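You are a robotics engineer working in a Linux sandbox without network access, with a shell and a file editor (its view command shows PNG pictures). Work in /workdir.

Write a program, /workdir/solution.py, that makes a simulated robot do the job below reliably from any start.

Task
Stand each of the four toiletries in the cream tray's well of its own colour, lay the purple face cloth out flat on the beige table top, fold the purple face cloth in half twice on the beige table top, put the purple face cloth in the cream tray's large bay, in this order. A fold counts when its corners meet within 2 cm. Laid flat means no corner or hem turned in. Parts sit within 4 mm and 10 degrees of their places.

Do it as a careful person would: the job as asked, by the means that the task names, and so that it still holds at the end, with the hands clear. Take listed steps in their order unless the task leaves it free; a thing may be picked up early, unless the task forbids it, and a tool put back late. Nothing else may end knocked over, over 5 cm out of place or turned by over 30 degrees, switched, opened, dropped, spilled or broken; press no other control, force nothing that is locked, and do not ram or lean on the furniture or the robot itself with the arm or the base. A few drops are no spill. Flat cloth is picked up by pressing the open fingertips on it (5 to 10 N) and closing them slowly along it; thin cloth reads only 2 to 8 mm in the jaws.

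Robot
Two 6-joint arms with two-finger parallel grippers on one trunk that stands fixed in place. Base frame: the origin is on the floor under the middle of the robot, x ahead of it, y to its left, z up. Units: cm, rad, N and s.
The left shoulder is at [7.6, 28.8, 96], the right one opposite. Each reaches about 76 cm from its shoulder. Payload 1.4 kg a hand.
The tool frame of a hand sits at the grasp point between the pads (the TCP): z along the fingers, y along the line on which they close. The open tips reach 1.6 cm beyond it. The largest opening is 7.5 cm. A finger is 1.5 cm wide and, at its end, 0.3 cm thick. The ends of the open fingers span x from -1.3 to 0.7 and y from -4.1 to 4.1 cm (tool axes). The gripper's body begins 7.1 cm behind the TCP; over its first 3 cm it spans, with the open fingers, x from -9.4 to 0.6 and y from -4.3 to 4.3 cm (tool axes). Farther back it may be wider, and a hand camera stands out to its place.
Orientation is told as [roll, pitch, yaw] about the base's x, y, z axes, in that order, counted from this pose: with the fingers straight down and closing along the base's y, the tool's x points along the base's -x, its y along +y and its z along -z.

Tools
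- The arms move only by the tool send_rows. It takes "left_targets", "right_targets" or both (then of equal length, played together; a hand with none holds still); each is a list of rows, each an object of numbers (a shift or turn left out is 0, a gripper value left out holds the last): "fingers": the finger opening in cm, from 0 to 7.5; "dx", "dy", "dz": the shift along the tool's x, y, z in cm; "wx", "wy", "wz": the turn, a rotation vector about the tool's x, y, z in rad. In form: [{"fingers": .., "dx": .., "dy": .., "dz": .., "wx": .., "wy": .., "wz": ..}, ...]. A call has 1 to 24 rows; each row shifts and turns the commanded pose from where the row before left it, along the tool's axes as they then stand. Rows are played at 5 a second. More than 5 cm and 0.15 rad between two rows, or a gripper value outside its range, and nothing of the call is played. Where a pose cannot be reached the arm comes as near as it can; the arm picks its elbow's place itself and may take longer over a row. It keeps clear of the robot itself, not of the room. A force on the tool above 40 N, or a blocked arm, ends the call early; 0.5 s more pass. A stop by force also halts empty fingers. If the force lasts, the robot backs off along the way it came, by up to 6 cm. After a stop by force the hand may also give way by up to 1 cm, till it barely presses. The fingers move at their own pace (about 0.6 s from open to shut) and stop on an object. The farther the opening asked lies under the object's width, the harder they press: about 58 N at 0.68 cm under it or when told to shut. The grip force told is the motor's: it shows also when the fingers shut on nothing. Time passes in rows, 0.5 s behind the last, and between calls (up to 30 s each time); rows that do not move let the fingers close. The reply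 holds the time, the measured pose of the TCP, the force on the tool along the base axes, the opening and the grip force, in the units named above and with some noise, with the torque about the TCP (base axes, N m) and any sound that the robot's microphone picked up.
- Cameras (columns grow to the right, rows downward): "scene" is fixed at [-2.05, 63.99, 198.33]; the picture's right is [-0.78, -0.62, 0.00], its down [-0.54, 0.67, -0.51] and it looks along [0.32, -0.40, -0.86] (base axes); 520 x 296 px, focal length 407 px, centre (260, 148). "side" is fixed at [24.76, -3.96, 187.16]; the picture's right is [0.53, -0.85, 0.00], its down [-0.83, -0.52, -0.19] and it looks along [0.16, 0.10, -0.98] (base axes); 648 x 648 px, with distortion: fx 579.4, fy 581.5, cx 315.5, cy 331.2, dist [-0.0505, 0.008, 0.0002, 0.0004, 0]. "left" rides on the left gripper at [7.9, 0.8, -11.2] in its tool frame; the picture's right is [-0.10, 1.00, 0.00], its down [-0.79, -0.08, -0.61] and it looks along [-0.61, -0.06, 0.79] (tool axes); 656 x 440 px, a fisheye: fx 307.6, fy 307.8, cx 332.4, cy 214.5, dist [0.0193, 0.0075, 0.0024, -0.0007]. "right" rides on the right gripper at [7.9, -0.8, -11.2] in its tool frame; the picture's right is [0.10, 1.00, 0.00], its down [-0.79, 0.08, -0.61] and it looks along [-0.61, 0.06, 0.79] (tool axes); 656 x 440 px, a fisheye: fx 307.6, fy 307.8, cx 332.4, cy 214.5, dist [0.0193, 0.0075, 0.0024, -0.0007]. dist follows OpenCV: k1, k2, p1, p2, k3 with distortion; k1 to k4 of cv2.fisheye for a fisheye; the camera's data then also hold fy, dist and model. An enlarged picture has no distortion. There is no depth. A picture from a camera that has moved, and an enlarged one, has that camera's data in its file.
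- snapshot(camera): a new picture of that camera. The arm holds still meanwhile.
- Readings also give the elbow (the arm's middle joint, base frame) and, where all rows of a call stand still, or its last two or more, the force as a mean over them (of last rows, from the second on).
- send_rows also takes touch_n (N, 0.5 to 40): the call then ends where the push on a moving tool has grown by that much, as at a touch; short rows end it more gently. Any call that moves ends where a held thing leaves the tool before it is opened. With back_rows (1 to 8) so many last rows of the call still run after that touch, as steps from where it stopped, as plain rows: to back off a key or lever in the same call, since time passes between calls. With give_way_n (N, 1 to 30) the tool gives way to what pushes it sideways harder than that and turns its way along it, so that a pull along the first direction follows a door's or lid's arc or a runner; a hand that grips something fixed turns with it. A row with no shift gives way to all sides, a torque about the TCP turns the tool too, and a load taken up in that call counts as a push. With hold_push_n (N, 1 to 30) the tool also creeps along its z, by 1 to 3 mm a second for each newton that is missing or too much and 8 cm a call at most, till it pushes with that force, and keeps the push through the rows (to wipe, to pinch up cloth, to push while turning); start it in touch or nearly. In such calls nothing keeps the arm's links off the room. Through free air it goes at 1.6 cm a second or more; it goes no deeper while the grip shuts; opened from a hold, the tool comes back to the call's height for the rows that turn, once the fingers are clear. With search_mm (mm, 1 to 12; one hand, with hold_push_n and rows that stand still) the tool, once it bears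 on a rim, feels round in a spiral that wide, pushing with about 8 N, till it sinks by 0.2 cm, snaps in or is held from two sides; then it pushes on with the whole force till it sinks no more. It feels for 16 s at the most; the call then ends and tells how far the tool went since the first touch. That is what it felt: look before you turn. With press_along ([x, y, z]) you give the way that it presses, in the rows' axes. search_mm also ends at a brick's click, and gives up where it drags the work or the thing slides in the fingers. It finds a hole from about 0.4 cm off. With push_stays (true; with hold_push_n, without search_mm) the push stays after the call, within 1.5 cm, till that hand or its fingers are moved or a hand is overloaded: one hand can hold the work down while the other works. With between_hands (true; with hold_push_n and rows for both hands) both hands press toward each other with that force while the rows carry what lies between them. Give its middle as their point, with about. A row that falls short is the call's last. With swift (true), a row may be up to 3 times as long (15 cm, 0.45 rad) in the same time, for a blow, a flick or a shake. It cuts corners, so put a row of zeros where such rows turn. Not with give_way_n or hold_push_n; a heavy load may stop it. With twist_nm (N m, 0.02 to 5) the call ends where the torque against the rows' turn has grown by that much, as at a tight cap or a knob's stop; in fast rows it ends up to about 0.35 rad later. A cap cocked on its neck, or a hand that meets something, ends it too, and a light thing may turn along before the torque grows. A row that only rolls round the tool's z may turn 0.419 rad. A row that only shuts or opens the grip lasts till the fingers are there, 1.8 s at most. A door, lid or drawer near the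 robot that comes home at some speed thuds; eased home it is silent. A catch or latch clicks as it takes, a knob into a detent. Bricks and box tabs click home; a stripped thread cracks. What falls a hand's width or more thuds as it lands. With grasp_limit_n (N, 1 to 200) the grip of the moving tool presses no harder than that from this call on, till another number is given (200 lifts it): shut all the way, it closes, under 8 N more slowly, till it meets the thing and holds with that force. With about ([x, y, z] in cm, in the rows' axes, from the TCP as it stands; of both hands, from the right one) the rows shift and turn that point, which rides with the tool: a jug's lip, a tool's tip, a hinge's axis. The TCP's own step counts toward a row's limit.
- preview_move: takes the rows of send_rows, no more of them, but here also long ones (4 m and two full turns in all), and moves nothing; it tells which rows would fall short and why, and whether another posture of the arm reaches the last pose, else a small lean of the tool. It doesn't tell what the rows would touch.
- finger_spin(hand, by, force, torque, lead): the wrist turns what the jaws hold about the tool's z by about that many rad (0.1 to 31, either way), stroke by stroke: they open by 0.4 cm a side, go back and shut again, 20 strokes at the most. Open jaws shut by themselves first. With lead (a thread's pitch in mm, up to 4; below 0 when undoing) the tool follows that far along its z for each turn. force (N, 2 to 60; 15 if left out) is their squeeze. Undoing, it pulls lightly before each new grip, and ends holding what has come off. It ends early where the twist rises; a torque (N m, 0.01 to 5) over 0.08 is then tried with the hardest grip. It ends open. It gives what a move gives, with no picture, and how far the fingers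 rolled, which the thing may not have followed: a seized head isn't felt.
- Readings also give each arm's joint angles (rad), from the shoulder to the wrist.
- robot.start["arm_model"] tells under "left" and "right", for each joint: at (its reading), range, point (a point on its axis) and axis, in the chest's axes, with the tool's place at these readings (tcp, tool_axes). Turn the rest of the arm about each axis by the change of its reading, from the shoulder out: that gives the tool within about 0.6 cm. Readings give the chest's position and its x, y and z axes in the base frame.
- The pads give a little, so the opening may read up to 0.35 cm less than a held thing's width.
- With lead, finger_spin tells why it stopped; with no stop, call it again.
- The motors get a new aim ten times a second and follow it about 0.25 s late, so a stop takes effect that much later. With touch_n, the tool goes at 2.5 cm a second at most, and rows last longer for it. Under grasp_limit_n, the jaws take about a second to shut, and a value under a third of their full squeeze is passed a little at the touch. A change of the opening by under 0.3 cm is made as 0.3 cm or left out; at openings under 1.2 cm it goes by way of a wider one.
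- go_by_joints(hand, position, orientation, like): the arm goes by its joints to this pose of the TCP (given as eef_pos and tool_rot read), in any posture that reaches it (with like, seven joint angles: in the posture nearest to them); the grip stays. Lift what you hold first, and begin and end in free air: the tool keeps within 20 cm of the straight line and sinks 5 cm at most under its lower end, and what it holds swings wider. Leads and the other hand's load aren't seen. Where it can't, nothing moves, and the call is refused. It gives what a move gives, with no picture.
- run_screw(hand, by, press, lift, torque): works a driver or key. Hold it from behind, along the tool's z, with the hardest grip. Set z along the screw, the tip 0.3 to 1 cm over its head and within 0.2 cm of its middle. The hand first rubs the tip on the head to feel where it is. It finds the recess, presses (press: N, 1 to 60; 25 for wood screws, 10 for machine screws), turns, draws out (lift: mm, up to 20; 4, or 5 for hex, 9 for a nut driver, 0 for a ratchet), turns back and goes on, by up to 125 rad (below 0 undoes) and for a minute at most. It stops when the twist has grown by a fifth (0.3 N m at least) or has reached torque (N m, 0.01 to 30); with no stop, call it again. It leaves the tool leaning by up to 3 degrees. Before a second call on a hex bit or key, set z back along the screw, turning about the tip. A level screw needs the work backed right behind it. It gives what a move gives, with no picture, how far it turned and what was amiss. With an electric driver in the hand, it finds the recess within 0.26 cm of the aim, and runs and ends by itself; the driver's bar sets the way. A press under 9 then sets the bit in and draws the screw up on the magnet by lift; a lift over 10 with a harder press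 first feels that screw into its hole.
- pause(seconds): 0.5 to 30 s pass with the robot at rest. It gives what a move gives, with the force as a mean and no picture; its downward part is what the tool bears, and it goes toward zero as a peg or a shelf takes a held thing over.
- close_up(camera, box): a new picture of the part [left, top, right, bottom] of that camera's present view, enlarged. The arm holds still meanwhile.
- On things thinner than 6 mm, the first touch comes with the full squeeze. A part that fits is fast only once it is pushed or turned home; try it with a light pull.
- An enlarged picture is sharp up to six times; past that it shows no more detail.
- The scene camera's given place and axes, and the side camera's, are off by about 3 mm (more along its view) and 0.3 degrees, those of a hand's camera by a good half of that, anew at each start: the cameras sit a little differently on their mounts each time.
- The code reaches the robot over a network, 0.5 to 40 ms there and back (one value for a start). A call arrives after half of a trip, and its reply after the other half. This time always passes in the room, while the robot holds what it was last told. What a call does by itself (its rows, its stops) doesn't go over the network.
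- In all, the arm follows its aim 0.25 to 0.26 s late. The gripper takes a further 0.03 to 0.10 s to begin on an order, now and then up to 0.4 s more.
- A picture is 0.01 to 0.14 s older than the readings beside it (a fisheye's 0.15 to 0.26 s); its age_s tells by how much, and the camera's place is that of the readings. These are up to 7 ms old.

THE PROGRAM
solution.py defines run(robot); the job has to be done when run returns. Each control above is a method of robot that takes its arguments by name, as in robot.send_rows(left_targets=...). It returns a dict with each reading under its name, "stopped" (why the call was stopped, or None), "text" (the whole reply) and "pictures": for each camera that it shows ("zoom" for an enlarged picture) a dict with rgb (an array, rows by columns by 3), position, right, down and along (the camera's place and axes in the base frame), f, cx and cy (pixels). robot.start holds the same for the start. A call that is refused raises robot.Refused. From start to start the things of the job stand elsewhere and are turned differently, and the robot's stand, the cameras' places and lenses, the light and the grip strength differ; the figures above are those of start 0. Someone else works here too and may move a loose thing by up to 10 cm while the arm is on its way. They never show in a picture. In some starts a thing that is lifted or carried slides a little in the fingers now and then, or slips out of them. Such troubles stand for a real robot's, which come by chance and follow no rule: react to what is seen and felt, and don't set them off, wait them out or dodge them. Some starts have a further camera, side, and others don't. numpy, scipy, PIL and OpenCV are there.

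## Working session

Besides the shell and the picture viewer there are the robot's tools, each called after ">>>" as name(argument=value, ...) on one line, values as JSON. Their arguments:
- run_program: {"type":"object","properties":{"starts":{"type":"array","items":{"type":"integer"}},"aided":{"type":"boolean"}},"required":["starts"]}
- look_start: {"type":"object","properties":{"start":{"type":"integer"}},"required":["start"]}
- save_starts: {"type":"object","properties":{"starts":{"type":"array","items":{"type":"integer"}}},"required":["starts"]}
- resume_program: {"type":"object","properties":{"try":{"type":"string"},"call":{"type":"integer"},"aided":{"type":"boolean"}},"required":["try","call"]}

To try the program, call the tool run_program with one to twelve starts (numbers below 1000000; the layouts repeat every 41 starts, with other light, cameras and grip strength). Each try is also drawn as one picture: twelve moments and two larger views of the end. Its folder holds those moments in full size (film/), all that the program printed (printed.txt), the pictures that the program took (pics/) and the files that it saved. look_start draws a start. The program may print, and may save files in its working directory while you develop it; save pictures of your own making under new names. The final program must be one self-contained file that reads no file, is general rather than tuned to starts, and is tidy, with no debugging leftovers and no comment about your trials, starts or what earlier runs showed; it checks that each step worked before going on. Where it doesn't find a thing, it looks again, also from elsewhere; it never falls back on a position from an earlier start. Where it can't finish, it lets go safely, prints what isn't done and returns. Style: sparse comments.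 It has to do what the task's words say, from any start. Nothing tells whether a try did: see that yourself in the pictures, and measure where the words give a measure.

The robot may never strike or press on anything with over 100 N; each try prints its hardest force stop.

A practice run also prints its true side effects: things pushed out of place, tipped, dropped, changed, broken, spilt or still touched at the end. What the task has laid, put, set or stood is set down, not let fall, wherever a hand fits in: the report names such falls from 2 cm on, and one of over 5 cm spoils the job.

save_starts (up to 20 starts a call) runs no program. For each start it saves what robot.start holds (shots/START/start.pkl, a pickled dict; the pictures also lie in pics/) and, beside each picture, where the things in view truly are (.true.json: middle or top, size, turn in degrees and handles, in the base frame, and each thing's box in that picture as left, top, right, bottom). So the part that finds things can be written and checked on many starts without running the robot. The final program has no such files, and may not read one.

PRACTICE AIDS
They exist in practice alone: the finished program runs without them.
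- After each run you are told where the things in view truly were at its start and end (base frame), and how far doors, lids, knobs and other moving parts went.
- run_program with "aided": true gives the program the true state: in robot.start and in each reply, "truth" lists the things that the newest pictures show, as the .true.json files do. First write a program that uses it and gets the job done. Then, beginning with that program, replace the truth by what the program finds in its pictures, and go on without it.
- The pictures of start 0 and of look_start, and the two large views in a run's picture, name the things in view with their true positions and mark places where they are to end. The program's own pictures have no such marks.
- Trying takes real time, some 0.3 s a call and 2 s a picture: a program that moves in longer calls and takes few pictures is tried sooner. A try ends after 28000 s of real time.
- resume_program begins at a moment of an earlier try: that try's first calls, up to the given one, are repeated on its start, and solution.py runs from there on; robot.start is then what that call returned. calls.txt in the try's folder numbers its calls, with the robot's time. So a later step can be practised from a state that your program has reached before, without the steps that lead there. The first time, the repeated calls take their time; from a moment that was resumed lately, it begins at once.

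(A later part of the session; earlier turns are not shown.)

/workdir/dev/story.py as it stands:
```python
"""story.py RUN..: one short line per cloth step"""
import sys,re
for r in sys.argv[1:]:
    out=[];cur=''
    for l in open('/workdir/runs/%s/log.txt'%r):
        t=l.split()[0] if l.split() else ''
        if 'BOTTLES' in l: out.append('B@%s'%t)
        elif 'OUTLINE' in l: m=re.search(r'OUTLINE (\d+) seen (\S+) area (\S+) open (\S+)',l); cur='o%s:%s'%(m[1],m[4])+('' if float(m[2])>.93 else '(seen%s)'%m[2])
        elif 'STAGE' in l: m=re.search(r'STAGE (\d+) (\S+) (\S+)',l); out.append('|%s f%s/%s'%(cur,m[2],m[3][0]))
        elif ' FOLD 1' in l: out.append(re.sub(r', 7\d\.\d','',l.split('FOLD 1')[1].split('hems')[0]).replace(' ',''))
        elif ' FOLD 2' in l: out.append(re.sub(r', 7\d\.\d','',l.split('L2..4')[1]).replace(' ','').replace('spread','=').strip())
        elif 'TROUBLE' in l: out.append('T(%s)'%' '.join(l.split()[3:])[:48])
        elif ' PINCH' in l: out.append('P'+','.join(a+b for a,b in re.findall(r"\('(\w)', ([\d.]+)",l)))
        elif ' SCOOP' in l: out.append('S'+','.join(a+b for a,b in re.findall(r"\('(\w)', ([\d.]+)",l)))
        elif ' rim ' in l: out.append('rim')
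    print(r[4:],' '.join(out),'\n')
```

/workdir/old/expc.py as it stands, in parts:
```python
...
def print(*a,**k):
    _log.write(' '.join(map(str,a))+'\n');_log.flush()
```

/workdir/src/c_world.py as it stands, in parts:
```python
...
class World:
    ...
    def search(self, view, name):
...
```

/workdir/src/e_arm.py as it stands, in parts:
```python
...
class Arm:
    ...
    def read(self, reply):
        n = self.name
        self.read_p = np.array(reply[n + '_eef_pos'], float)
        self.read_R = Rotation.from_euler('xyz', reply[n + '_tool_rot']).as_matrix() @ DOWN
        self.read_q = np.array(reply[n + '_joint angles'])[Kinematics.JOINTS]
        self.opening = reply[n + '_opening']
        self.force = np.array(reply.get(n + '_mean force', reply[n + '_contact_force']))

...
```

```bash
cd /workdir; python3 dev/story.py $(ls runs | grep -E "^06[678]") | cut -c1-900; cat src/j_cloth.py; cat src/m_run.py
```

```text
start76 |o1:1.0 f0/0 Pl0.4,r0.61 |o2:0.51 f1/N [[0.5,-1.2],[-0.8,-1.1]] Pl0.45,r0.67 |o5:0.53 f0/N Pl0.67,r0.65 |o8:0.87 f0/N Pl0.27,r0.29 

start76 |o1:1.0 f0/0 Pl0.41,r0.4 |o2:0.49 f1/1 [[0.1,-1.0],[-1.5,-0.8]] Sl0.61 |o5:0.29 f2/2 [[-1.5,1.1],[-1.0,4.4],[-0.2,3.3]]=4.5 Sl0.97 |o7:0.25 f2/N [[-1.0,1.1],[0.4,3.5],[-1.1,3.5]]=3.7 

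start164 B@192.7 |o1:0.36 f0/N rim |o3:0.36 f0/N rim |o5:0.36 f0/N Pr0.0 Pr0.67 |o8:0.52 f0/N Pr0.36 |o10:0.69 f0/N Pl0.45,r0.67 T(the cloth has left the fingers) |o13:0.27 f0/N Pl0.39,r0.34 |o16:0.6 f0/N Pl0.34,r0.06 Pr0.48 |o20:1.0 f0/0 Pl0.39,r0.39 |o21:0.52 f1/N [[-1.5,-2.2],[0.0,-2.2]] Pr0.73 |o23:0.26(seen0.93) f0/N T(the cloth has shifted) |o26:0.26 f0/N Pl0.5,r0.7 |o29:0.29 f0/N Pl0.42,r0.0 T(the cloth has shifted) rim 

start166 T(the blue one does not go into its well) T(the blue one does not go into its well) T(the blue one does not go into its well) T(the load has slid in the fingers) B@332.4 |o1:0.34 f0/N rim |o2:0.34 f0/N Pr0.5 |o4:0.49 f0/N Pl0.43,r0.54 T(the cloth has left the fingers) |o7:0.29 f0/N Pr0.21 T(the cloth has left the fingers) |o9:0.29 f0/N Pr0.35 |o11:0.42 f0/N Pr0.35 |o13:0.36 f0/N Pl0.69 |o15:0.32 f0/N Pr0.48 |o17:0.38 f0/N Pl0.37,r0.38 |o20:0.89 f0/N Pl0.35,r0.32 |o23:0.92 f0/N Pl0.0,r0.66 Pl0.51 |o27:0.84 f0/N Pl0.58,r0.69 T(the cloth has left the fingers) rim 

start169 B@178.0 |o1:0.34 f0/N rim |o2:0.34 f0/N Pr0.52 |o4:0.52 f0/1 Pl0.43,r0.42 |o7:0.75 f0/N Pl0.37 |o9:0.76 f0/N Pl0.4,r0.48 |o12:1.0 f0/0 Pl0.0,r0.38 T(the fingers catch no cloth) |o13:0.97 f1/N [[-29.2,-0.6],[-26.4,-0.9]] Pl0.65,r0.61 |o16:0.88 f0/N Pl0.37,r0.22 |o19:1.0 f0/0 Pl0.0,r0.38 T(the fingers catch no cloth) |o20:0.98 f1/0 [[-28.9,-0.3],[-27.8,-0.5]] Pl0.37,r0.58 |o21:0.51 f1/1 [[-1.8,-1.3],[-1.5,-1.5]] Sl0.7 |o24:0.52 f2/N [[-1.2,1.6],[-2.8,-27.6],[-1.1,-29.1]]=30.7 Pr0.79 rim 

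start171 T(the orange one has moved) B@209.8 |o1:0.37 f0/N rim |o2:0.37 f0/N Pl0.27,r0.51 |o5:0.92 f0/N Pl0.24,r0.38 |o8:1.0 f0/0 Pl0.38,r0.38 |o9:0.51 f1/1 [[-0.0,-1.6],[-0.4,-1.8]] Sl0.62 |o12:0.27 f2/2 [[-0.4,1.8],[0.5,2.3],[-0.3,1.5]]=2.4 Sl1.11 |o14:0.25 f2/N [[2.0,2.2],[2.7,1.9],[2.1,3.5]]=4.1 rim 

start173 B@194.0 T(no free way for the right hand) T(no free way for the right hand) T(no free way for the right hand) T(no free way for the right hand) T(no free way for the right hand) T(no free way for the right hand) T(no free way for the right hand) T(no free way for the right hand) T(no free way for the right hand) T(no free way for the right hand) T(no free way for the right hand) T(no free way for the right hand) 

start177 B@239.9 |o1:0.4 f0/N Pr0.24 |o3:0.67 f0/N rim |o4:0.67 f0/N Pl0.36,r0.72 |o7:0.96 f0/0 Pl0.28,r0.18 T(the cloth has left the fingers) |o8:0.95 f1/N [[-24.8,2.5],[-29.1,3.0]] Pl0.56,r0.6 T(the cloth has left the fingers) |o11:0.96 f0/N Pl0.36,r0.6 T(the cloth has left the fingers) |o14:0.54 f0/N Pl0.38,r0.36 |o17:1.0 f0/0 Pl0.32,r0.26 |o18:0.53 f1/1 [[1.3,1.2],[1.4,0.7]] Sr0.7 |o21:0.28 f2/2 [[1.2,1.2],[1.6,1.6],[-0.4,-0.3]]=2.8 Sl0.84 |o25:0.25 f2/2 [[0.3,1.2],[0.4,1.6],[-0.8,-0.6]]=2.5 

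start181 B@160.8 |o1:0.36 f0/N rim |o2:0.36 f0/N Pl0.46,r0.3 |o5:0.76 f0/N Pl0.32,r0.32 |o8:1.0 f0/0 Pl0.37,r0.39 |o9:0.53 f1/1 [[1.3,0.9],[1.6,0.6]] Sl0.64 |o12:0.28 f2/2 [[1.4,0.7],[2.4,1.1],[-0.8,-1.4]]=4.1 Sl1.1 |o15:0.26 f2/2 [[-1.6,1.4],[-1.0,1.8],[-3.3,-0.8]]=3.5 rim 

start183 B@170.9 |o1:0.35 f0/N rim |o2:0.35 f0/N Pl0.38,r0.0 Pr0.32 |o6:0.76 f0/N T(a hand falls short: row 1 (row 1: the arm would ) |o7:0.76 f0/N T(a hand falls short: row 1 (row 1: the arm would ) |o8:0.76 f0/N T(a hand falls short: row 1 (row 1: the arm would ) |o9:0.76 f0/N T(a hand falls short: row 1 (row 1: the arm would ) |o10:0.76 f0/N Pl0.32 |o12:0.3 f0/N Pl0.67,r0.26 |o15:0.66 f0/N Pl0.61,r0.35 T(the cloth has left the fingers) |o18:0.27 f0/N Pl0.29 |o20:0.3 f0/N Pl0.58,r0.38 |o23:0.69 f0/N Pl0.74,r0.48 rim 

start188 T(the green one does not go into its well) T(the orange one does not go into its well) T(the blue one does not go into its well) T(the load has slid in the fingers) B@1048.2 |o1:0.4 f0/N rim |o2:0.41 f0/N Pr0.62 |o5:0.56 f0/N Pr0.36 |o8:0.39 f0/N T(the cloth has shifted) |o10:0.39 f0/N T(the cloth has shifted) |o13:0.39 f0/N T(the cloth has shifted) |o16:0.39 f0/N Pl0.82 |o20:0.22(seen0.92) f0/N Pl0.24,r0.36 |o23:0.69 f0/N Pl0.24,r0.24 |o26:0.68 f0/N Pl0.24,r0.22 |o29:0.89 f0/N Pl0.4,r0.0 Pr0.36 |o33:0.79 f0/N Pl0.24,r0.34 rim 

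start193 T(met something at the pink one) T(met something at the green one) T(the green one does not go into its well) T(the green one has moved) T(the blue one is not where it was) B@551.4 |o1:0.35 f0/N rim |o2:0.35 f0/N Pl0.57,r0.51 |o5:0.71 f0/N Pl0.0 Pl0.36 |o8:0.49 f0/N Pl0.87,r0.33 |o11:0.71 f0/N Pl0.63,r0.45 |o14:1.0 f0/0 Pl0.57,r0.39 |o15:0.51 f1/1 [[0.1,1.8],[-0.7,1.8]] Sr0.69 |o18:0.27 f2/2 [[0.1,1.8],[0.9,2.3],[1.1,1.9]]=2.5 Sl1.11 |o21:0.26 f2/2 [[-1.3,1.3],[-1.5,1.6],[-1.2,1.2]]=2.2 rim 

start197 B@229.3 |o1:0.33 f0/N Pl0.31,r0.17 |o4:0.99 f0/0 Pl0.53,r0.39 |o5:0.52 f1/1 [[0.4,-1.9],[-0.4,-1.8]] Sl0.42 |o8:0.27 f2/2 [[-0.3,1.8],[0.4,2.2],[-0.7,1.7]]=2.2 

start204 B@263.8 |o1:0.38 f0/N rim |o2:0.38 f0/N Pr0.56 |o4:0.55 f0/N Pl0.41,r0.32 |o7:1.0 f0/0 Pl0.34,r0.0 T(the fingers catch no cloth) |o8:0.96 f1/0 [[-28.4,-0.7],[-28.0,-0.9]] Pl0.47,r0.52 |o9:0.52 f1/N [[-0.8,-2.8],[2.0,-2.6]] Pl0.68,r0.68 |o12:0.51 f0/N Pl0.38,r0.45 |o15:0.54 f0/N Pl0.52,r0.58 T(the cloth has left the fingers) |o18:0.53 f0/N Pl0.32,r0.41 T(the cloth has left the fingers) |o21:0.49 f0/N Pl0.0 Pl0.59 |o24:0.28 f0/N Pl0.43,r0.38 |o27:0.93 f0/N Pl0.23,r0.32 rim 



def best_place(bot, red):
    """(score, middle) of the best place for the flat cloth, with the red tray at the pose `red`."""
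    world, half = bot.world, CLOTH_SIDE / 2
    middles = np.stack(np.mgrid[42.5:52:1.0, -20:22:0.5], -1).reshape(-1, 2)
    edge = middles[:, None] + sides([half, half], 13, 0)[0]
    gaps = [world.on_table(edge) - 0.5, world.from_leaflet(edge) - 0.5, box_distance(within(world.pose('kit'), edge), KIT_HALF)]
    if red is not None:
        gaps.append(box_distance(within(red, edge), RED_HALF))
    room = np.min(gaps, (0, 2))
    reach = np.max([norm(middles + [half - 1.3, np.sign(arm.kin.base[1]) * (half - 1.3)] - arm.kin.base) for arm in bot.arms], 0)
    score = np.minimum(room, 3.5) + 0.1 * np.minimum(room, 7) - 0.05 * reach - np.maximum(reach - 58, 0) - 0.1 * np.abs(middles[:, 0] - 44.5)
    return score.max(), middles[score.argmax()]


class Flattener:
    """Works the cloth toward lying flat at its place, one move at a time."""

    def __init__(self, hands):
        self.hands, self.bot = hands, hands.bot
        self.inset, self.lightly = 2.0, 0.0
        self.begin(np.zeros((0, 2)))

    def begin(self, own_corners):
        self.held_at, self.own_corners = np.zeros((0, 2)), own_corners
        self.largest, self.stalls = 0.0, 0

    def worth(self, corner):
        fresh = norm(self.held_at - corner.at).min(initial=9) > 4
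        own = norm(self.own_corners - corner.at).min(initial=9) < 5
        return corner.squareness * (1 if fresh else 0.7) + 0.25 * fresh * (corner.angle < 2.2) + 0.6 * own + self.hands.whim()

    def pair_worth(self, a, b):
        """How likely the cloth is to hang flat when held at these two corners."""
        span = norm(a.at - b.at)
        straight = min(max((run for run, edge in zip(c.runs, c.edges) if edge @ (o.at - c.at) > 0.95 * span), default=0) for c, o in ((a, b), (b, a)))
        return self.worth(a) + self.worth(b) + 0.4 * min(straight / span, 1) - 0.15 * max(span - CLOTH_SIDE - 1.5, 0)

    def axes(self, arm, corner):
        heading = arm.heading(corner.at)
        yaw = heading + wrap(bearing(corner.edges[0]) - heading, np.pi / 2) if self.lightly else None
        return self.hands.pinch_axes(arm, corner.at + self.inset * corner.inward, yaw)

    def best_pair(self, outline):
        """The two corners to lift the cloth by, {arm: (corner, tool axes)}; None if it has to be drawn over first."""
        hands, left, right = self.hands, self.bot.left, self.bot.right
        pairs = sorted(((self.pair_worth(a, b), a, b) for a, b in itertools.permutations(outline.corners, 2)
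                        if a.at[1] > b.at[1] and norm(a.at - b.at) > 10), key=lambda p: -p[0])
        for worth, a, b in pairs:
            if worth < pairs[0][0] - 0.45 or hands.setbacks % 3 == 2:
                break
            spots = {arm: c.at + self.inset * c.inward for arm, c in ((left, a), (right, b))}
            axes = {left: self.axes(left, a), right: self.axes(right, b)}
            if all(np.isfinite(cost) for cost, _ in axes.values()):
                if all(hands.apart({arm: by_tip(lifted(spots[arm], z), R) for arm, (_, R) in axes.items()}) > 3.0 for z in (75, 81)):
                    return {left: (a, axes[left][1]), right: (b, axes[right][1])}
        return None

    def draw_over(self, outline, place, high):
        """Drags the cloth by its best corner across its place, so that the rest of it trails within the other hand's reach."""
        hands, options = self.hands, []
        side = 1 if outline.centre[1] < place[1] else -1
        for corner, arm in itertools.product(outline.corners, self.bot.arms):
            start = corner.at + self.inset * corner.inward
            cost, R = self.axes(arm, corner)
            for x, beyond in itertools.product((34, 38, 42, 46), (12, 8, 4, 0, -4)):
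                goal = np.array([x, place[1] + side * beyond])
                if norm(goal - arm.kin.base) < 59 and (high or norm(goal - start) > 6):
                    room = self.bot.world.clearance(lifted(np.linspace(start, goal, 8)[2:], 75)).min()
                    detour = 0.01 * abs(x - start[0]) - 0.02 * beyond - 0.03 * min(room, 8)
                    options.append((0.3 * cost - self.worth(corner) + 0.01 * start[0] + detour, corner, arm, R, goal))
        cost, corner, arm, R, goal = min(options, key=lambda o: o[0], default=[np.inf] * 5)
        if not np.isfinite(cost):
            raise Trouble('no corner of the cloth can be reached')
        self.bot.make_way(arm, corner.at, goal, place - [0, side * 12])
        hands.pinch({arm: (corner, R)}, self.inset, self.lightly)
        start, yaw = arm.tip[:2], facing(R)
        stops = [(start + (goal - start) * t, z) for t, z in zip(np.linspace(0, 1, 6), (76.5, 77.5, 77.5, 77.5, 77, 74.9))]
        if self.bot.world.clearance(lifted(np.linspace(start, goal, 20)[1:], 76)).min() < 4:
            stops = [(start, 84)] + [(xy, 84) for xy, _ in stops[1:]] + stops[-1:]
        if high:
            back = np.array([goal[0], place[1] - side * 8])
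            stops = [(start, 80), (start, 96), ((start + back) / 2, 105)]
            stops += [(back + (goal - back) * t, z) for t, z in ((0, 107), (0.3, 94), (0.6, 83), (0.9, 77), (1, 74.9))]
        hands.carry({arm: [hands.carrying(arm, lifted(xy, z), yaw + t * wrap(arm.heading(goal) - yaw))
                           for (xy, z), t in zip(stops, np.linspace(0, 1, len(stops)))]}, step=3.0)
        hands.release([arm])
        self.held_at, self.own_corners = np.zeros((0, 2)), goal[None] if high else np.zeros((0, 2))
        return (place + goal) / 2 if high else (outline.centre + goal - start + goal) / 2

    def spread(self, pair, place):
        """Lifts the cloth with both hands, draws it taut and lays it down with the side up that was up."""
        bot, hands, arms = self.bot, self.hands, self.bot.arms
        corners = hands.pinch(pair, self.inset, self.lightly)
        line = bot.left.tip[:2] - bot.right.tip[:2]
        away = sum(corner.inward for corner in corners.values()) @ left_of(unit(line)) > 0.3
        span, end = norm(line), place[0] + (1 if away else -1) * (CLOTH_SIDE / 2 - 1.2)
        yaws = {arm: np.clip(facing(arm.pose[1]) + np.pi / 2 - bearing(line), -0.6, 0.6) for arm in arms}

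        def hangs_free(x):
            hem = lifted(np.c_[np.full(7, x), place[1] + np.linspace(-15, 15, 7)], 78)
            tips = {arm: np.array([x, place[1] + np.sign(arm.kin.base[1]) * 11, 108]) for arm in arms}
            return x > 26 and bot.world.clearance(hem).min() > 1 and all(hands.reaching(arm, tip, yaws[arm]) for arm, tip in tips.items())

        tops = end + (-1 if away else 1) * np.arange(31.0, 15, -1.5)
        top = next(filter(hangs_free, tops), tops[-1])

        def through(*stops):
            return {arm: [hands.carrying(arm, [x, place[1] + np.sign(arm.kin.base[1]) * apart / 2, z], yaws[arm]) for x, z, apart in stops]
                    for arm in arms}

        middle = np.clip((bot.left.tip[0] + bot.right.tip[0]) / 2, 36, 55)
        ways = through((middle, 90, span - 1), ((middle + top) / 2, 100, span - 1), (top, 108, span - 1))
        hands.carry({arm: [hands.carrying(arm, arm.tip + 4 * UP, facing(arm.pose[1]))] + way for arm, way in ways.items()}, 3.0, 1)
        for span in np.arange(min(span + 1, 42), 43, 2.0):
            hands.carry(through((top, 108, span)), rest=1)
            taut = norm(bot.left.tip - bot.right.tip)
            trace('stretch', bot, span, taut, away)
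            if span - taut > 1.3:
                break
        stops = ((-0.03, 106), (0.33, 90), (0.7, 79.5), (0.96, 76), (1, 74.9))
        hands.carry(through(*((top + t * (end - top), z, taut + 0.2) for t, z in stops)), rest=1)
        self.held_at, self.own_corners = np.array([arm.tip[:2] for arm in arms]), np.zeros((0, 2))
        hands.release(arms)
        return place

    def advance(self, outline, place, folds):
        """Makes the next move, and tells where the cloth should lie after it. Well inside a corner, only the top layer is caught."""
        self.inset, self.lightly = 4.3 if folds else 2.0, 0.5 * folds
        self.stalls = 0 if outline.area > 1.08 * self.largest else self.stalls + 1
        self.largest = max(self.largest, outline.area)
        if folds == 2 or self.stalls > 3:
            self.largest = 0.0
            return self.draw_over(outline, place, True)
        pair = self.best_pair(outline)
        return self.spread(pair, place) if pair else self.draw_over(outline, place, False)


CLOTH_STEPS = 36


def run(robot):
    bot = Bot(robot)
    toiletries = Toiletries(bot)
    persist(toiletries.survey, 3)
    stood = persist(toiletries.step, 40)
    persist(toiletries.free_hands, 6)
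    trace('bottles', bot)

    bot.world.berth = 0.5
    cloth = Cloth(bot, np.median(toiletries.cloth, 0) if len(toiletries.cloth) else None)
    if not persist(cloth.step, CLOTH_STEPS):
        print('Not done: the cloth does not lie folded twice in the bay.')
    persist(cloth.hands.let_go, 3)
    if not persist(cloth.tray.put_back, 5):
        print('Not done: the red tray is not back in its place.')
    persist(cloth.hands.let_go, 3)

    bot.world.berth = 0.0
    if not (stood and persist(toiletries.step, 12)):
        persist(toiletries.free_hands, 6)
        print('Not done: not seen standing in its well:', ', '.join(sorted(set(TOILETRIES) - bot.world.filled)) or 'unchecked')
    for arm in bot.arms:
        persist(lambda: bot.park(arm), 2)
```

```bash
cd /workdir; cat > dev/f2.py <<'E'
import sys,re,glob,ast
import numpy as np
for f in sorted(sum([glob.glob('/workdir/runs/%s*/log.txt'%p) for p in sys.argv[1:]],[])):
    L=open(f).read().split('\n');M=[];k=0
    for l in L:
        if ' middle ' in l: M=[];k=0
        if ' MID' in l: M.append((ast.literal_eval(l[l.index('[('):l.index(')]')+2]),[float(x) for x in re.search(r'sides \[(.*?)\]',l)[1].split()]))
        if ' TENT' in l:
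            me=np.array(eval(l.split('TENT')[1].split('true')[0].replace('nan','np.nan')));tr=np.array(eval(l.split('true')[1].split(']]')[0]+']]'))
            a,b=M[-2],M[-1];k=len(M)//2
            if k==1: print(f.split('start')[1][:3],k,'aim',[m[2] for m in a[0]],'tip0',[m[4] for m in a[0]],'tip1',[m[4] for m in b[0]],'in',[m[5] for m in a[0]],'sides',a[1],'tent u',tr[:,0],'slip',(tr[:,0]+2*np.array([m[4] for m in a[0]])).round(2),'v',tr[:,1],'len',tr[:,2],'meas-true',(me-tr[:,:2])[:,0].round(1))
E
python3 dev/f2.py 069; grep -h " PINCH" runs/069_start2{11,15,34,36,40}/log.txt | tail -22 | cut -c1-200
```

```text
211 1 aim [-0.67, -0.9] tip0 [-0.5, -0.53] tip1 [-0.08, -0.78] in [-1.7, 1.7] sides [29.02, 29.32] tent u [ 0.35 -0.92] slip [-0.65 -1.98] v [-0.32 -0.01] len [25.71 26.1 ] meas-true [-0.  -0.2]
215 1 aim [-0.15, -0.78] tip0 [0.2, -0.34] tip1 [-0.01, -0.51] in [-2.3, 1.7] sides [28.8, 29.21] tent u [-0.16  0.7 ] slip [0.24 0.02] v [0.89 0.39] len [25.62 25.6 ] meas-true [0.8 0.3]
217 1 aim [-0.8, -0.78] tip0 [-0.67, -0.62] tip1 [-0.78, -0.79] in [-2.0, 1.5] sides [29.2, 29.11] tent u [1.02 1.95] slip [-0.32  0.71] v [0.55 0.46] len [23.9 24.8] meas-true [ 0.1 -0.1]
233 1 aim [-0.58, -0.52] tip0 [-0.21, 0.09] tip1 [-0.92, -0.58] in [-1.8, 2.0] sides [29.41, 28.96] tent u [0.96 0.7 ] slip [0.54 0.88] v [0.92 1.19] len [23.95 25.06] meas-true [0.3 0.1]
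234 1 aim [-0.23, -0.57] tip0 [0.13, -0.03] tip1 [0.14, -0.19] in [-2.5, 2.2] sides [29.03, 29.5] tent u [-0.1   1.06] slip [0.16 1.  ] v [-1.05 -0.76] len [25.63 23.72] meas-true [0.5 0.3]
236 1 aim [-0.77, -0.92] tip0 [-0.56, -0.53] tip1 [-0.44, -1.03] in [-1.8, 2.0] sides [28.89, 29.42] tent u [1.76 0.96] slip [ 0.64 -0.1 ] v [-0.24 -0.63] len [26.01 25.7 ] meas-true [-0.3  0.2]
238 1 aim [-0.67, -0.81] tip0 [0.01, -0.72] tip1 [-0.45, -1.03] in [-1.4, 2.0] sides [29.31, 29.2] tent u [0.24 0.84] slip [ 0.26 -0.6 ] v [-2.14 -1.94] len [24.22 24.21] meas-true [ 0.  -0.3]
238 1 aim [-0.88, -0.95] tip0 [-0.96, -0.99] tip1 [-0.68, -0.95] in [-1.7, 1.8] sides [29.33, 29.21] tent u [1.22 1.93] slip [-0.7  -0.05] v [-1.05 -1.06] len [24.  24.3] meas-true [0.2 0.2]
240 1 aim [-0.49, -0.61] tip0 [0.14, -0.09] tip1 [-0.19, -0.65] in [-1.7, 1.9] sides [29.4, 28.73] tent u [1.66 0.52] slip [1.94 0.34] v [-1.05 -0.56] len [25.8 26.1] meas-true [0.6 0.3]
240 1 aim [-0.6, -0.96] tip0 [0.13, -0.76] tip1 [-0.12, -1.0] in [-2.3, 2.1] sides [29.24, 29.0] tent u [1.39 1.39] slip [ 1.65 -0.13] v [-1.17 -0.87] len [25.98 26.06] meas-true [0.6 0.4]
241 1 aim [-0.5, -0.83] tip0 [-0.14, -0.41] tip1 [-0.77, -0.58] in [-1.6, 1.6] sides [29.0, 29.32] tent u [0.63 0.92] slip [0.35 0.1 ] v [0.67 1.02] len [25.1 23.4] meas-true [-0.1 -0.4]
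241 1 aim [-0.75, -0.71] tip0 [0.74, -0.02] tip1 [-0.94, -0.61] in [-2.3, 1.9] sides [29.4, 29.43] tent u [1.42 1.39] slip [2.9  1.35] v [0.95 0.34] len [24.81 24.  ] meas-true [0.6 0. ]
 91.9  PINCH [('l', 0.37, [0.1, 0.1, 74.0], [1.0, -1.0, 9.0], -69, 0), ('r', 0.77, [0.3, 0.1, 74.3], [-1.0, 1.0, 10.0], -249, 0)]
102.5  PINCH [('l', 0.35, [0.0, -0.1, 74.0], [-0.0, -1.0, 8.0], -69, 0), ('r', 0.35, [0.3, -0.0, 74.2], [-1.0, 0.0, 10.0], -249, 0)]
112.1  PINCH [('l', 0.37, [0.0, 0.1, 73.9], [1.0, -1.0, 9.0], -69, 0), ('r', 0.35, [0.4, 0.2, 74.3], [-2.0, -0.0, 10.0], -249, 0)]
 33.9  PINCH [('l', 0.36, [0.1, -0.2, 74.1], [2.0, -2.0, 7.0], -40, 10)]
 60.1  PINCH [('l', 0.61, [0.3, 0.1, 74.0], [1.0, -1.0, 12.0], -29, 0), ('r', 0.23, [0.1, 0.7, 74.1], [1.0, 0.0, 5.0], 28, 25)]
 91.5  PINCH [('l', 0.42, [0.4, -0.4, 74.2], [-1.0, 1.0, 14.0], 70, 0), ('r', 0.32, [0.4, 0.5, 74.5], [-1.0, -1.0, 8.0], 70, 15)]
102.2  PINCH [('l', 0.36, [0.4, -0.1, 74.1], [-1.0, 1.0, 9.0], 70, 0), ('r', 0.42, [0.2, 0.5, 74.4], [1.0, 0.0, 7.0], 70, 15)]
112.9  PINCH [('l', 0.36, [0.7, -0.3, 74.1], [-1.0, 1.0, 11.0], 70, 0), ('r', 0.38, [0.0, 0.2, 74.3], [-2.0, -1.0, 8.0], 70, 15)]
 34.4  PINCH [('l', 0.3, [-0.2, -0.1, 74.3], [-2.0, 2.0, 5.0], -40, 35), ('r', 0.62, [-0.0, 0.1, 74.4], [-0.0, 0.0, 6.0], 34, 15)]
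 62.9  PINCH [('l', 0.3, [0.3, -0.9, 74.4], [-0.0, -0.0, 6.0], -15, 20), ('r', 0.38, [1.3, 1.4, 74.6], [2.0, 2.0, 6.0], -3, 25)]
 95.2  PINCH [('l', 0.46, [0.3, 0.1, 74.0], [-2.0, -0.0, 9.0], -112, 0), ('r', 0.38, [-0.1, 0.1, 74.2], [0.0, 1.0, 7.0], 68, 0)]
109.7  PINCH [('l', 0.43, [0.1, 0.2, 74.0], [-1.0, -1.0, 10.0], -112, 0), ('r', 0.49, [-0.1, 0.1, 74.2], [0.0, 1.0, 7.0], 68, 0)]
124.3  PINCH [('l', 0.76, [0.3, 0.0, 74.0], [-0.0, -1.0, 9.0], -112, 0), ('r', 0.43, [0.1, 0.2, 74.3], [1.0, 1.0, 6.0], 68, 0)]
 38.7  PINCH [('r', 0.55, [-0.7, -0.2, 74.2], [-0.0, -0.0, 7.0], 3, 15)]
 67.7  PINCH [('l', 0.57, [-0.0, -0.5, 74.3], [-0.0, 0.0, 9.0], -12, 0), ('r', 0.47, [-0.1, 0.1, 74.2], [2.0, 1.0, 10.0], 44, 0)]
 95.8  PINCH [('l', 0.39, [0.3, 0.1, 74.2], [-0.0, -1.0, 11.0], -112, 0), ('r', 0.39, [-0.0, 0.0, 74.1], [0.0, 0.0, 8.0], 68, 0)]
106.5  PINCH [('l', 0.39, [0.2, 0.0, 74.1], [-2.0, 0.0, 8.0], -112, 0), ('r', 0.39, [-0.1, -0.1, 74.1], [1.0, 2.0, 8.0], 68, 0)]
121.8  PINCH [('l', 0.39, [0.3, 0.1, 74.1], [-0.0, -1.0, 9.0], -112, 0), ('r', 0.44, [0.0, 0.1, 74.2], [-1.0, 0.0, 6.0], 68, 0)]
148.2  PINCH [('l', 0.36, [0.2, -0.8, 74.8], [0.0, -1.0, 8.0], -4, 0), ('r', 0.39, [0.1, 1.1, 74.7], [1.0, 1.0, 8.0], 3, 0)]
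176.0  PINCH [('l', 0.39, [0.5, -0.0, 74.1], [-1.0, -1.0, 11.0], -109, 0), ('r', 0.36, [-0.0, -0.0, 74.2], [-0.0, 1.0, 9.0], 71, 0)]
187.1  PINCH [('l', 0.42, [0.4, -0.0, 74.2], [-0.0, -0.0, 9.0], -109, 0), ('r', 0.42, [-0.1, -0.0, 74.2], [1.0, 1.0, 8.0], 71, 0)]
201.8  PINCH [('l', 0.55, [0.3, -0.1, 74.2], [-1.0, -1.0, 11.0], -109, 0), ('r', 0.44, [-0.1, -0.1, 74.2], [-1.0, 0.0, 8.0], 71, 0)]
```

```bash
cd /workdir; export OMP_NUM_THREADS=1; for r in 068_start171 068_start193 069_start211 069_start234 069_start236 069_start238 069_start217; do echo "== $r"; grep -E "SCOOP| laid|STAGE| peek" runs/$r/log.txt | tail -6 | grep -vE "^\S+ +laid.*r'.*l'" | cut -c1-230; done; cat dev/zs.py
```

```text
== 068_start171
364.4 STAGE 230 2 2 0 [0.3, 1.0, 1.1, 1.5, 1.8, 2.4] [[33.7, -11.9, 76.3], [34.0, -10.4, 74.3], [33.6, -12.2, 74.3], [34.5, -12.7, 75.0]]
371.4  peek 13 [ 33.73 -12.48] [-4.6 -4.  19. ]
383.1  SCOOP [('l', 1.11, 3.0, -87, 0, [-1.0, 0.0, 7.0])] [[34.5, -12.0, 77.7], [34.3, -9.5, 74.3], [33.3, -11.0, 74.4], [33.7, -12.0, 76.2]]
396.2  laid [('l', [-0.6, 0.5, 76.8])] [[43.3, 36.1, 79.0], [40.8, 36.4, 75.5], [42.6, 36.0, 75.9], [43.5, 36.8, 77.9]]
406.9 STAGE 249 2 None 0 [0.8, 1.3, 1.7, 3.0, 3.3, 4.1] [[43.1, 32.9, 76.8], [41.0, 36.4, 75.3], [43.0, 34.2, 75.2], [43.7, 34.5, 76.7]]
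421.8  peek 15 [45.38 33.94] [ 3.1 -5.3 19.4]
== 068_start193
840.4 STAGE 426 2 2 1 [0.4, 0.9, 1.0, 1.8, 2.2, 2.5] [[34.4, 19.4, 76.0], [34.2, 19.8, 75.2], [33.4, 19.3, 74.3], [33.3, 17.5, 74.3]]
851.7  peek 19 [33.52 19.62] [-3.5  5.2 19.2]
868.5  SCOOP [('l', 1.11, 3.9, 88, 0, [-1.0, 0.0, 6.0])] [[34.8, 18.0, 78.8], [33.8, 17.5, 76.1], [33.8, 17.0, 74.7], [35.3, 15.5, 74.3]]
882.5  laid [('l', [0.5, 0.1, 76.6])] [[32.0, 63.3, 80.7], [30.9, 63.1, 78.5], [30.6, 62.6, 77.2], [31.8, 61.0, 76.3]]
892.4 STAGE 448 2 2 1 [0.1, 0.4, 0.5, 1.7, 1.8, 2.2] [[28.5, 63.1, 77.3], [28.2, 63.5, 76.5], [28.4, 63.2, 75.4], [29.7, 61.9, 74.9]]
895.9  peek 22 [28.39 63.69] [-4.2  4.2 19.2]
== 069_start211
184.7 STAGE 105 2 2 0 [0.7, 1.3, 1.6, 1.7, 1.7, 2.1] [[33.8, -13.4, 74.3], [32.1, -13.8, 75.0], [32.5, -14.4, 76.1], [33.0, -12.4, 76.8]]
191.5  peek 11 [ 32.24 -14.17] [-4.3 -3.3 18.8]
203.5  SCOOP [('l', 0.9, 3.1, -88, 0, [-2.0, 3.0, 7.0])] [[33.3, -12.9, 74.3], [31.6, -12.7, 74.8], [32.4, -13.7, 76.6], [33.8, -12.1, 78.9]]
216.4  laid [('l', [0.8, 0.1, 76.7])] [[40.9, 35.3, 74.9], [38.9, 35.1, 75.9], [40.2, 33.9, 77.6], [40.8, 35.9, 80.1]]
228.5 STAGE 125 2 2 0 [0.7, 1.2, 1.4, 1.6, 2.3, 2.3] [[40.9, 35.2, 74.7], [38.9, 34.1, 75.2], [39.3, 33.5, 75.9], [39.5, 35.1, 77.5]]
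237.7  peek 14 [39.22 33.84] [-3.8 -4.2 18.7]
== 069_start234
167.3 STAGE 96 2 2 0 [1.1, 1.5, 1.7, 1.7, 2.3, 3.1] [[32.9, 0.0, 74.3], [31.9, -0.4, 74.8], [33.3, -1.4, 76.1], [32.8, 1.7, 76.6]]
176.9  peek 9 [32.31 -0.72] [-4.5 -3.5 19.3]
189.2  SCOOP [('l', 0.82, 3.0, -87, 0, [-0.0, 0.0, 6.0])] [[32.6, 0.8, 74.3], [31.7, 1.1, 75.5], [33.1, -1.1, 76.7], [33.6, 2.1, 78.7]]
204.1  laid [('l', [-0.7, -0.2, 77.0])] [[39.1, 60.6, 75.8], [38.4, 62.6, 76.9], [36.4, 63.7, 80.6], [36.2, 59.2, 81.7]]
210.3 STAGE 114 2 None 0 [1.0, 1.7, 3.4, 3.8, 4.0, 4.0] [[39.5, 60.6, 74.7], [38.0, 63.7, 75.0], [39.4, 64.6, 77.1], [40.5, 60.8, 78.2]]
217.7  peek 11 [42.61 65.21] [ 5.1 -3.2 19.1]
== 069_start236
165.0 STAGE 98 2 2 0 [0.6, 0.8, 0.9, 1.2, 2.0, 2.1] [[34.8, -6.0, 76.1], [34.3, -5.6, 74.3], [33.2, -7.3, 74.4], [33.9, -6.3, 75.3]]
172.0  peek 10 [33.3  -7.44] [-4.2 -3.6 18.9]
188.9  SCOOP [('l', 0.89, 3.1, -88, 0, [-0.0, -0.0, 5.0])] [[34.9, -6.0, 77.7], [33.8, -4.9, 74.3], [33.0, -6.4, 74.3], [34.0, -6.1, 76.7]]
201.4  laid [('l', [-0.2, 0.3, 76.0])] [[47.0, 45.1, 78.8], [38.4, 42.9, 75.1], [47.4, 43.8, 74.7], [47.6, 44.4, 77.5]]
205.9 STAGE 119 2 None 0 [0.4, 0.6, 1.0, 8.4, 8.8, 9.3] [[46.7, 43.7, 77.3], [38.3, 42.9, 75.1], [47.6, 43.3, 74.7], [47.1, 43.7, 76.3]]
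211.3  peek 12 [47.51 43.84] [ 2.5 -5.6 19.2]
== 069_start238
328.1 STAGE 183 2 2 0 [0.2, 0.2, 0.9, 1.1, 1.1, 1.3] [[33.1, -7.3, 74.3], [33.2, -8.4, 74.8], [33.3, -8.6, 75.4], [33.0, -7.5, 76.6]]
335.0  peek 20 [33.07 -8.64] [-4.7 -3.3 18.5]
346.9  SCOOP [('l', 1.14, 3.2, -90, 0, [-1.0, -0.0, 8.0])] [[33.3, -5.8, 74.3], [33.0, -7.4, 74.6], [33.3, -7.6, 75.6], [34.3, -7.5, 77.3]]
359.8  laid [('l', [0.6, 0.2, 76.9])] [[46.7, 41.9, 76.2], [47.1, 43.0, 78.5], [45.8, 44.4, 80.0], [45.5, 43.7, 80.1]]
370.6 STAGE 202 2 2 0 [0.4, 0.5, 0.9, 2.1, 2.1, 2.6] [[47.3, 41.6, 74.7], [48.9, 43.0, 74.7], [49.1, 43.5, 75.5], [49.1, 42.6, 76.9]]
374.8  peek 22 [50.84 43.64] [ 0.2  5.8 19. ]
== 069_start217
266.2 STAGE 138 2 2 1 [1.2, 1.6, 1.6, 1.6, 2.5, 3.2] [[34.7, 26.7, 76.4], [37.5, 28.2, 76.3], [35.0, 28.3, 74.4], [36.0, 27.7, 74.3]]
277.0  peek 16 [35.33 28.64] [-3.1  5.5 19.1]
286.2  SCOOP [('l', 0.86, 4.0, -95, 0, [-1.0, -0.0, 9.0])] [[38.3, 25.3, 80.0], [37.6, 28.0, 76.9], [35.0, 26.7, 74.3], [36.0, 26.6, 74.5]]
299.3  laid [('l', [-0.4, 0.3, 76.5])] [[29.0, 49.2, 81.5], [26.7, 49.7, 79.1], [28.3, 46.5, 75.7], [28.4, 47.6, 76.1]]
304.0 STAGE 156 2 None 1 [0.6, 0.6, 0.7, 2.4, 2.8, 3.1] [[27.8, 46.1, 78.2], [26.2, 48.7, 78.0], [27.1, 46.1, 75.7], [27.4, 46.6, 75.3]]
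307.0  peek 18 [26.71 45.89] [-4.6 -4.1 19.3]
"""zs.py COLS files..: peeks with the true corners marked"""
import sys,pickle,cv2,numpy as np
ims=[]
for f in sys.argv[2:]:
    d=pickle.load(open(f,'rb')); p=d['pic']; im=cv2.imdecode(p['rgb'],1)
    im=np.clip(im*(150/np.percentile(im.max(2),50))**0.7,0,255).astype(np.uint8)
    if d['C'] is not None:
        for i,c in enumerate(d['C']):
            q=c-p['position']; z=q@p['along']; u,v=p['cx']+p['f']*(q@p['right'])/z,p['cy']+p['f']*(q@p['down'])/z
            if z>0 and abs(u)<2000 and abs(v)<2000: cv2.circle(im,(int(u),int(v)),3,(0,255,255),1); cv2.putText(im,'%.1f'%(c[2]-74),(int(u)+5,int(v)),0,.4,(0,255,255),1)
    im=cv2.resize(im,(440,440),interpolation=cv2.INTER_AREA); cv2.putText(im,f[5:-4],(3,12),0,.4,(0,0,255),1); ims.append(im)
n=int(sys.argv[1]); ims+=[ims[0]*0]*(-len(ims)%n)
cv2.imwrite('/workdir/view/m.png',np.vstack([np.hstack(ims[i:i+n]) for i in range(0,len(ims),n)]))
```

```bash
cd /workdir; cat > dev/f3.py <<'E'
import sys,re,glob,ast
import numpy as np
for f in sorted(sum([glob.glob('/workdir/runs/%s*/log.txt'%p) for p in sys.argv[1:]],[])):
    L=open(f).read().split('\n');lo=[];f1=None
    for l in L:
        if ' shape ' in l: sh=[float(x) for x in re.search(r'\[(.*?)\]',l)[1].split()]
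        if ' FOLD 1' in l: f1=np.array(ast.literal_eval(l.split('FOLD 1')[1].split('hems')[0].strip()))[:,:2].tolist();lo=[]
        if ' SCOOP' in l and not lo: sc=ast.literal_eval(l[l.index('[('):l.index(')]')+2])[0]
        if ' LOWER' in l: t=ast.literal_eval(l[l.index('[('):l.index(')]')+2])[0];lo.append((t[1],t[2],round(float(l.split('hem')[1].split()[0]),1)))
        if ' FOLD 2' in l and lo:
            a=np.array(ast.literal_eval(l.split('L2..4')[1].split('spread')[0].strip()))
            print(f.split('start')[1][:3],sc[:5],lo,'a %.1f e %.1f b %.1f'%(a[0,1],a[1,1]-a[0,1],a[1,1]-a[2,1]),'u',a[:,0],'sh',sh);lo=[]
E
python3 dev/f3.py 068 069; grep -hE "PINCH|STAGE" runs/069_start2{16,33,38,40,41}/log.txt | grep -A1 -E "STAGE [0-9]+ 1 None" | grep PINCH | cut -c1-200
```

```text
171 ('l', 0.62, 2.8, 1, 0) [(16.55, 7.0, 1.0), (15.4, 4.5, 1.0), (14.92, 3.8, 0.3)] a 1.8 e 0.5 b 0.8 u [-0.4  0.5 -0.3] sh [14.45, 15.34, 15.74, 16.55]
177 ('r', 0.7, 2.4, -1, 0) [(15.55, 6.6, 1.7), (15.05, 5.4, 1.7)] a 1.2 e 0.4 b 1.9 u [ 1.2  1.6 -0.4] sh [14.29, 15.78, 16.84, 17.18]
181 ('l', 0.64, 2.2, -4, 5) [(15.43, 6.0, 0.6), (15.08, 5.0, 0.7)] a 0.7 e 0.4 b 2.5 u [ 1.4  2.4 -0.8] sh [14.02, 15.95, 16.94, 17.21]
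193 ('r', 0.69, 2.6, 0, 0) [(16.68, 7.2, 0.9), (15.05, 4.3, -0.3)] a 1.8 e 0.5 b 0.4 u [0.1 0.9 1.1] sh [14.12, 15.48, 16.09, 16.64]
197 ('l', 0.42, 3.3, 2, 0) [(16.32, 6.3, 0.8), (14.94, 4.2, 0.5)] a 1.8 e 0.4 b 0.5 u [-0.3  0.4 -0.7] sh [14.55, 15.37, 16.04, 16.2]
211 ('l', 0.62, 2.8, 1, 0) [(15.76, 7.0, 0.9), (15.27, 5.7, 1.0)] a 0.4 e 0.6 b 2.0 u [-1.7 -1.3 -0.8] sh [14.48, 15.65, 16.46, 17.23]
215 ('r', 0.79, 2.8, -1, 0) [(16.09, 6.6, 0.7), (15.67, 5.1, 0.7), (15.17, 4.2, -0.2)] a 0.7 e 1.3 b 2.9 u [-4.2 -3.3 -1.9] sh [14.36, 15.86, 15.95, 16.75]
217 ('l', 0.66, 2.2, -6, 5) [(15.01, 5.9, 0.8)] a 0.6 e -0.1 b 1.5 u [-1.   1.5 -1.3] sh [14.0, 15.61, 16.56, 16.66]
234 ('l', 0.78, 2.6, 1, 0) [(15.69, 6.5, 0.9), (15.04, 5.3, 0.9)] a 0.4 e 1.0 b 3.1 u [-1.   0.4 -0.1] sh [14.51, 15.79, 16.94, 16.94]
236 ('l', 0.43, 2.8, 0, 0) [(15.28, 6.5, 0.9)] a 1.7 e -1.0 b 0.3 u [-1.1 -0.4  0.5] sh [14.4, 15.35, 16.17, 16.78]
238 ('l', 0.6, 2.5, -2, 0) [(15.42, 6.9, 1.6), (15.26, 6.1, 1.6)] a 1.1 e 0.2 b 1.1 u [ 0.1  0.2 -0.1] sh [14.66, 15.62, 15.7, 16.36]
240 ('l', 0.65, 3.0, 2, 0) [(16.44, 6.6, 0.7), (15.28, 4.6, 0.8)] a 1.5 e -0.3 b 2.4 u [-2.8 -3.2  3.4] sh [13.64, 14.84, 15.14, 16.04]
241 ('r', 0.7, 2.7, 6, 0) [(15.52, 6.1, 0.4), (15.32, 6.2, 0.5), (15.1, 5.6, 0.5)] a 1.9 e 0.7 b 0.3 u [-0.4  2.3  2.1] sh [14.54, 15.22, 16.77, 16.87]
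198.4  PINCH [('l', 0.78, [0.2, -0.3, 74.6], [2.0, -1.0, 7.0], -11, 0), ('r', 0.78, [-0.0, 0.5, 74.6], [2.0, 1.0, 7.0], 5, 0)]
156.5  PINCH [('l', 0.85, [0.1, -0.5, 74.6], [-1.0, 0.0, 7.0], 0, 0)]
131.8  PINCH [('l', 0.65, [-0.0, -0.6, 74.5], [0.0, -1.0, 7.0], -2, 0)]
148.2  PINCH [('l', 0.36, [0.2, -0.8, 74.8], [0.0, -1.0, 8.0], -4, 0), ('r', 0.39, [0.1, 1.1, 74.7], [1.0, 1.0, 8.0], 3, 0)]
153.0  PINCH [('l', 0.64, [0.2, -0.3, 74.7], [-0.0, 0.0, 7.0], 4, 0)]
```

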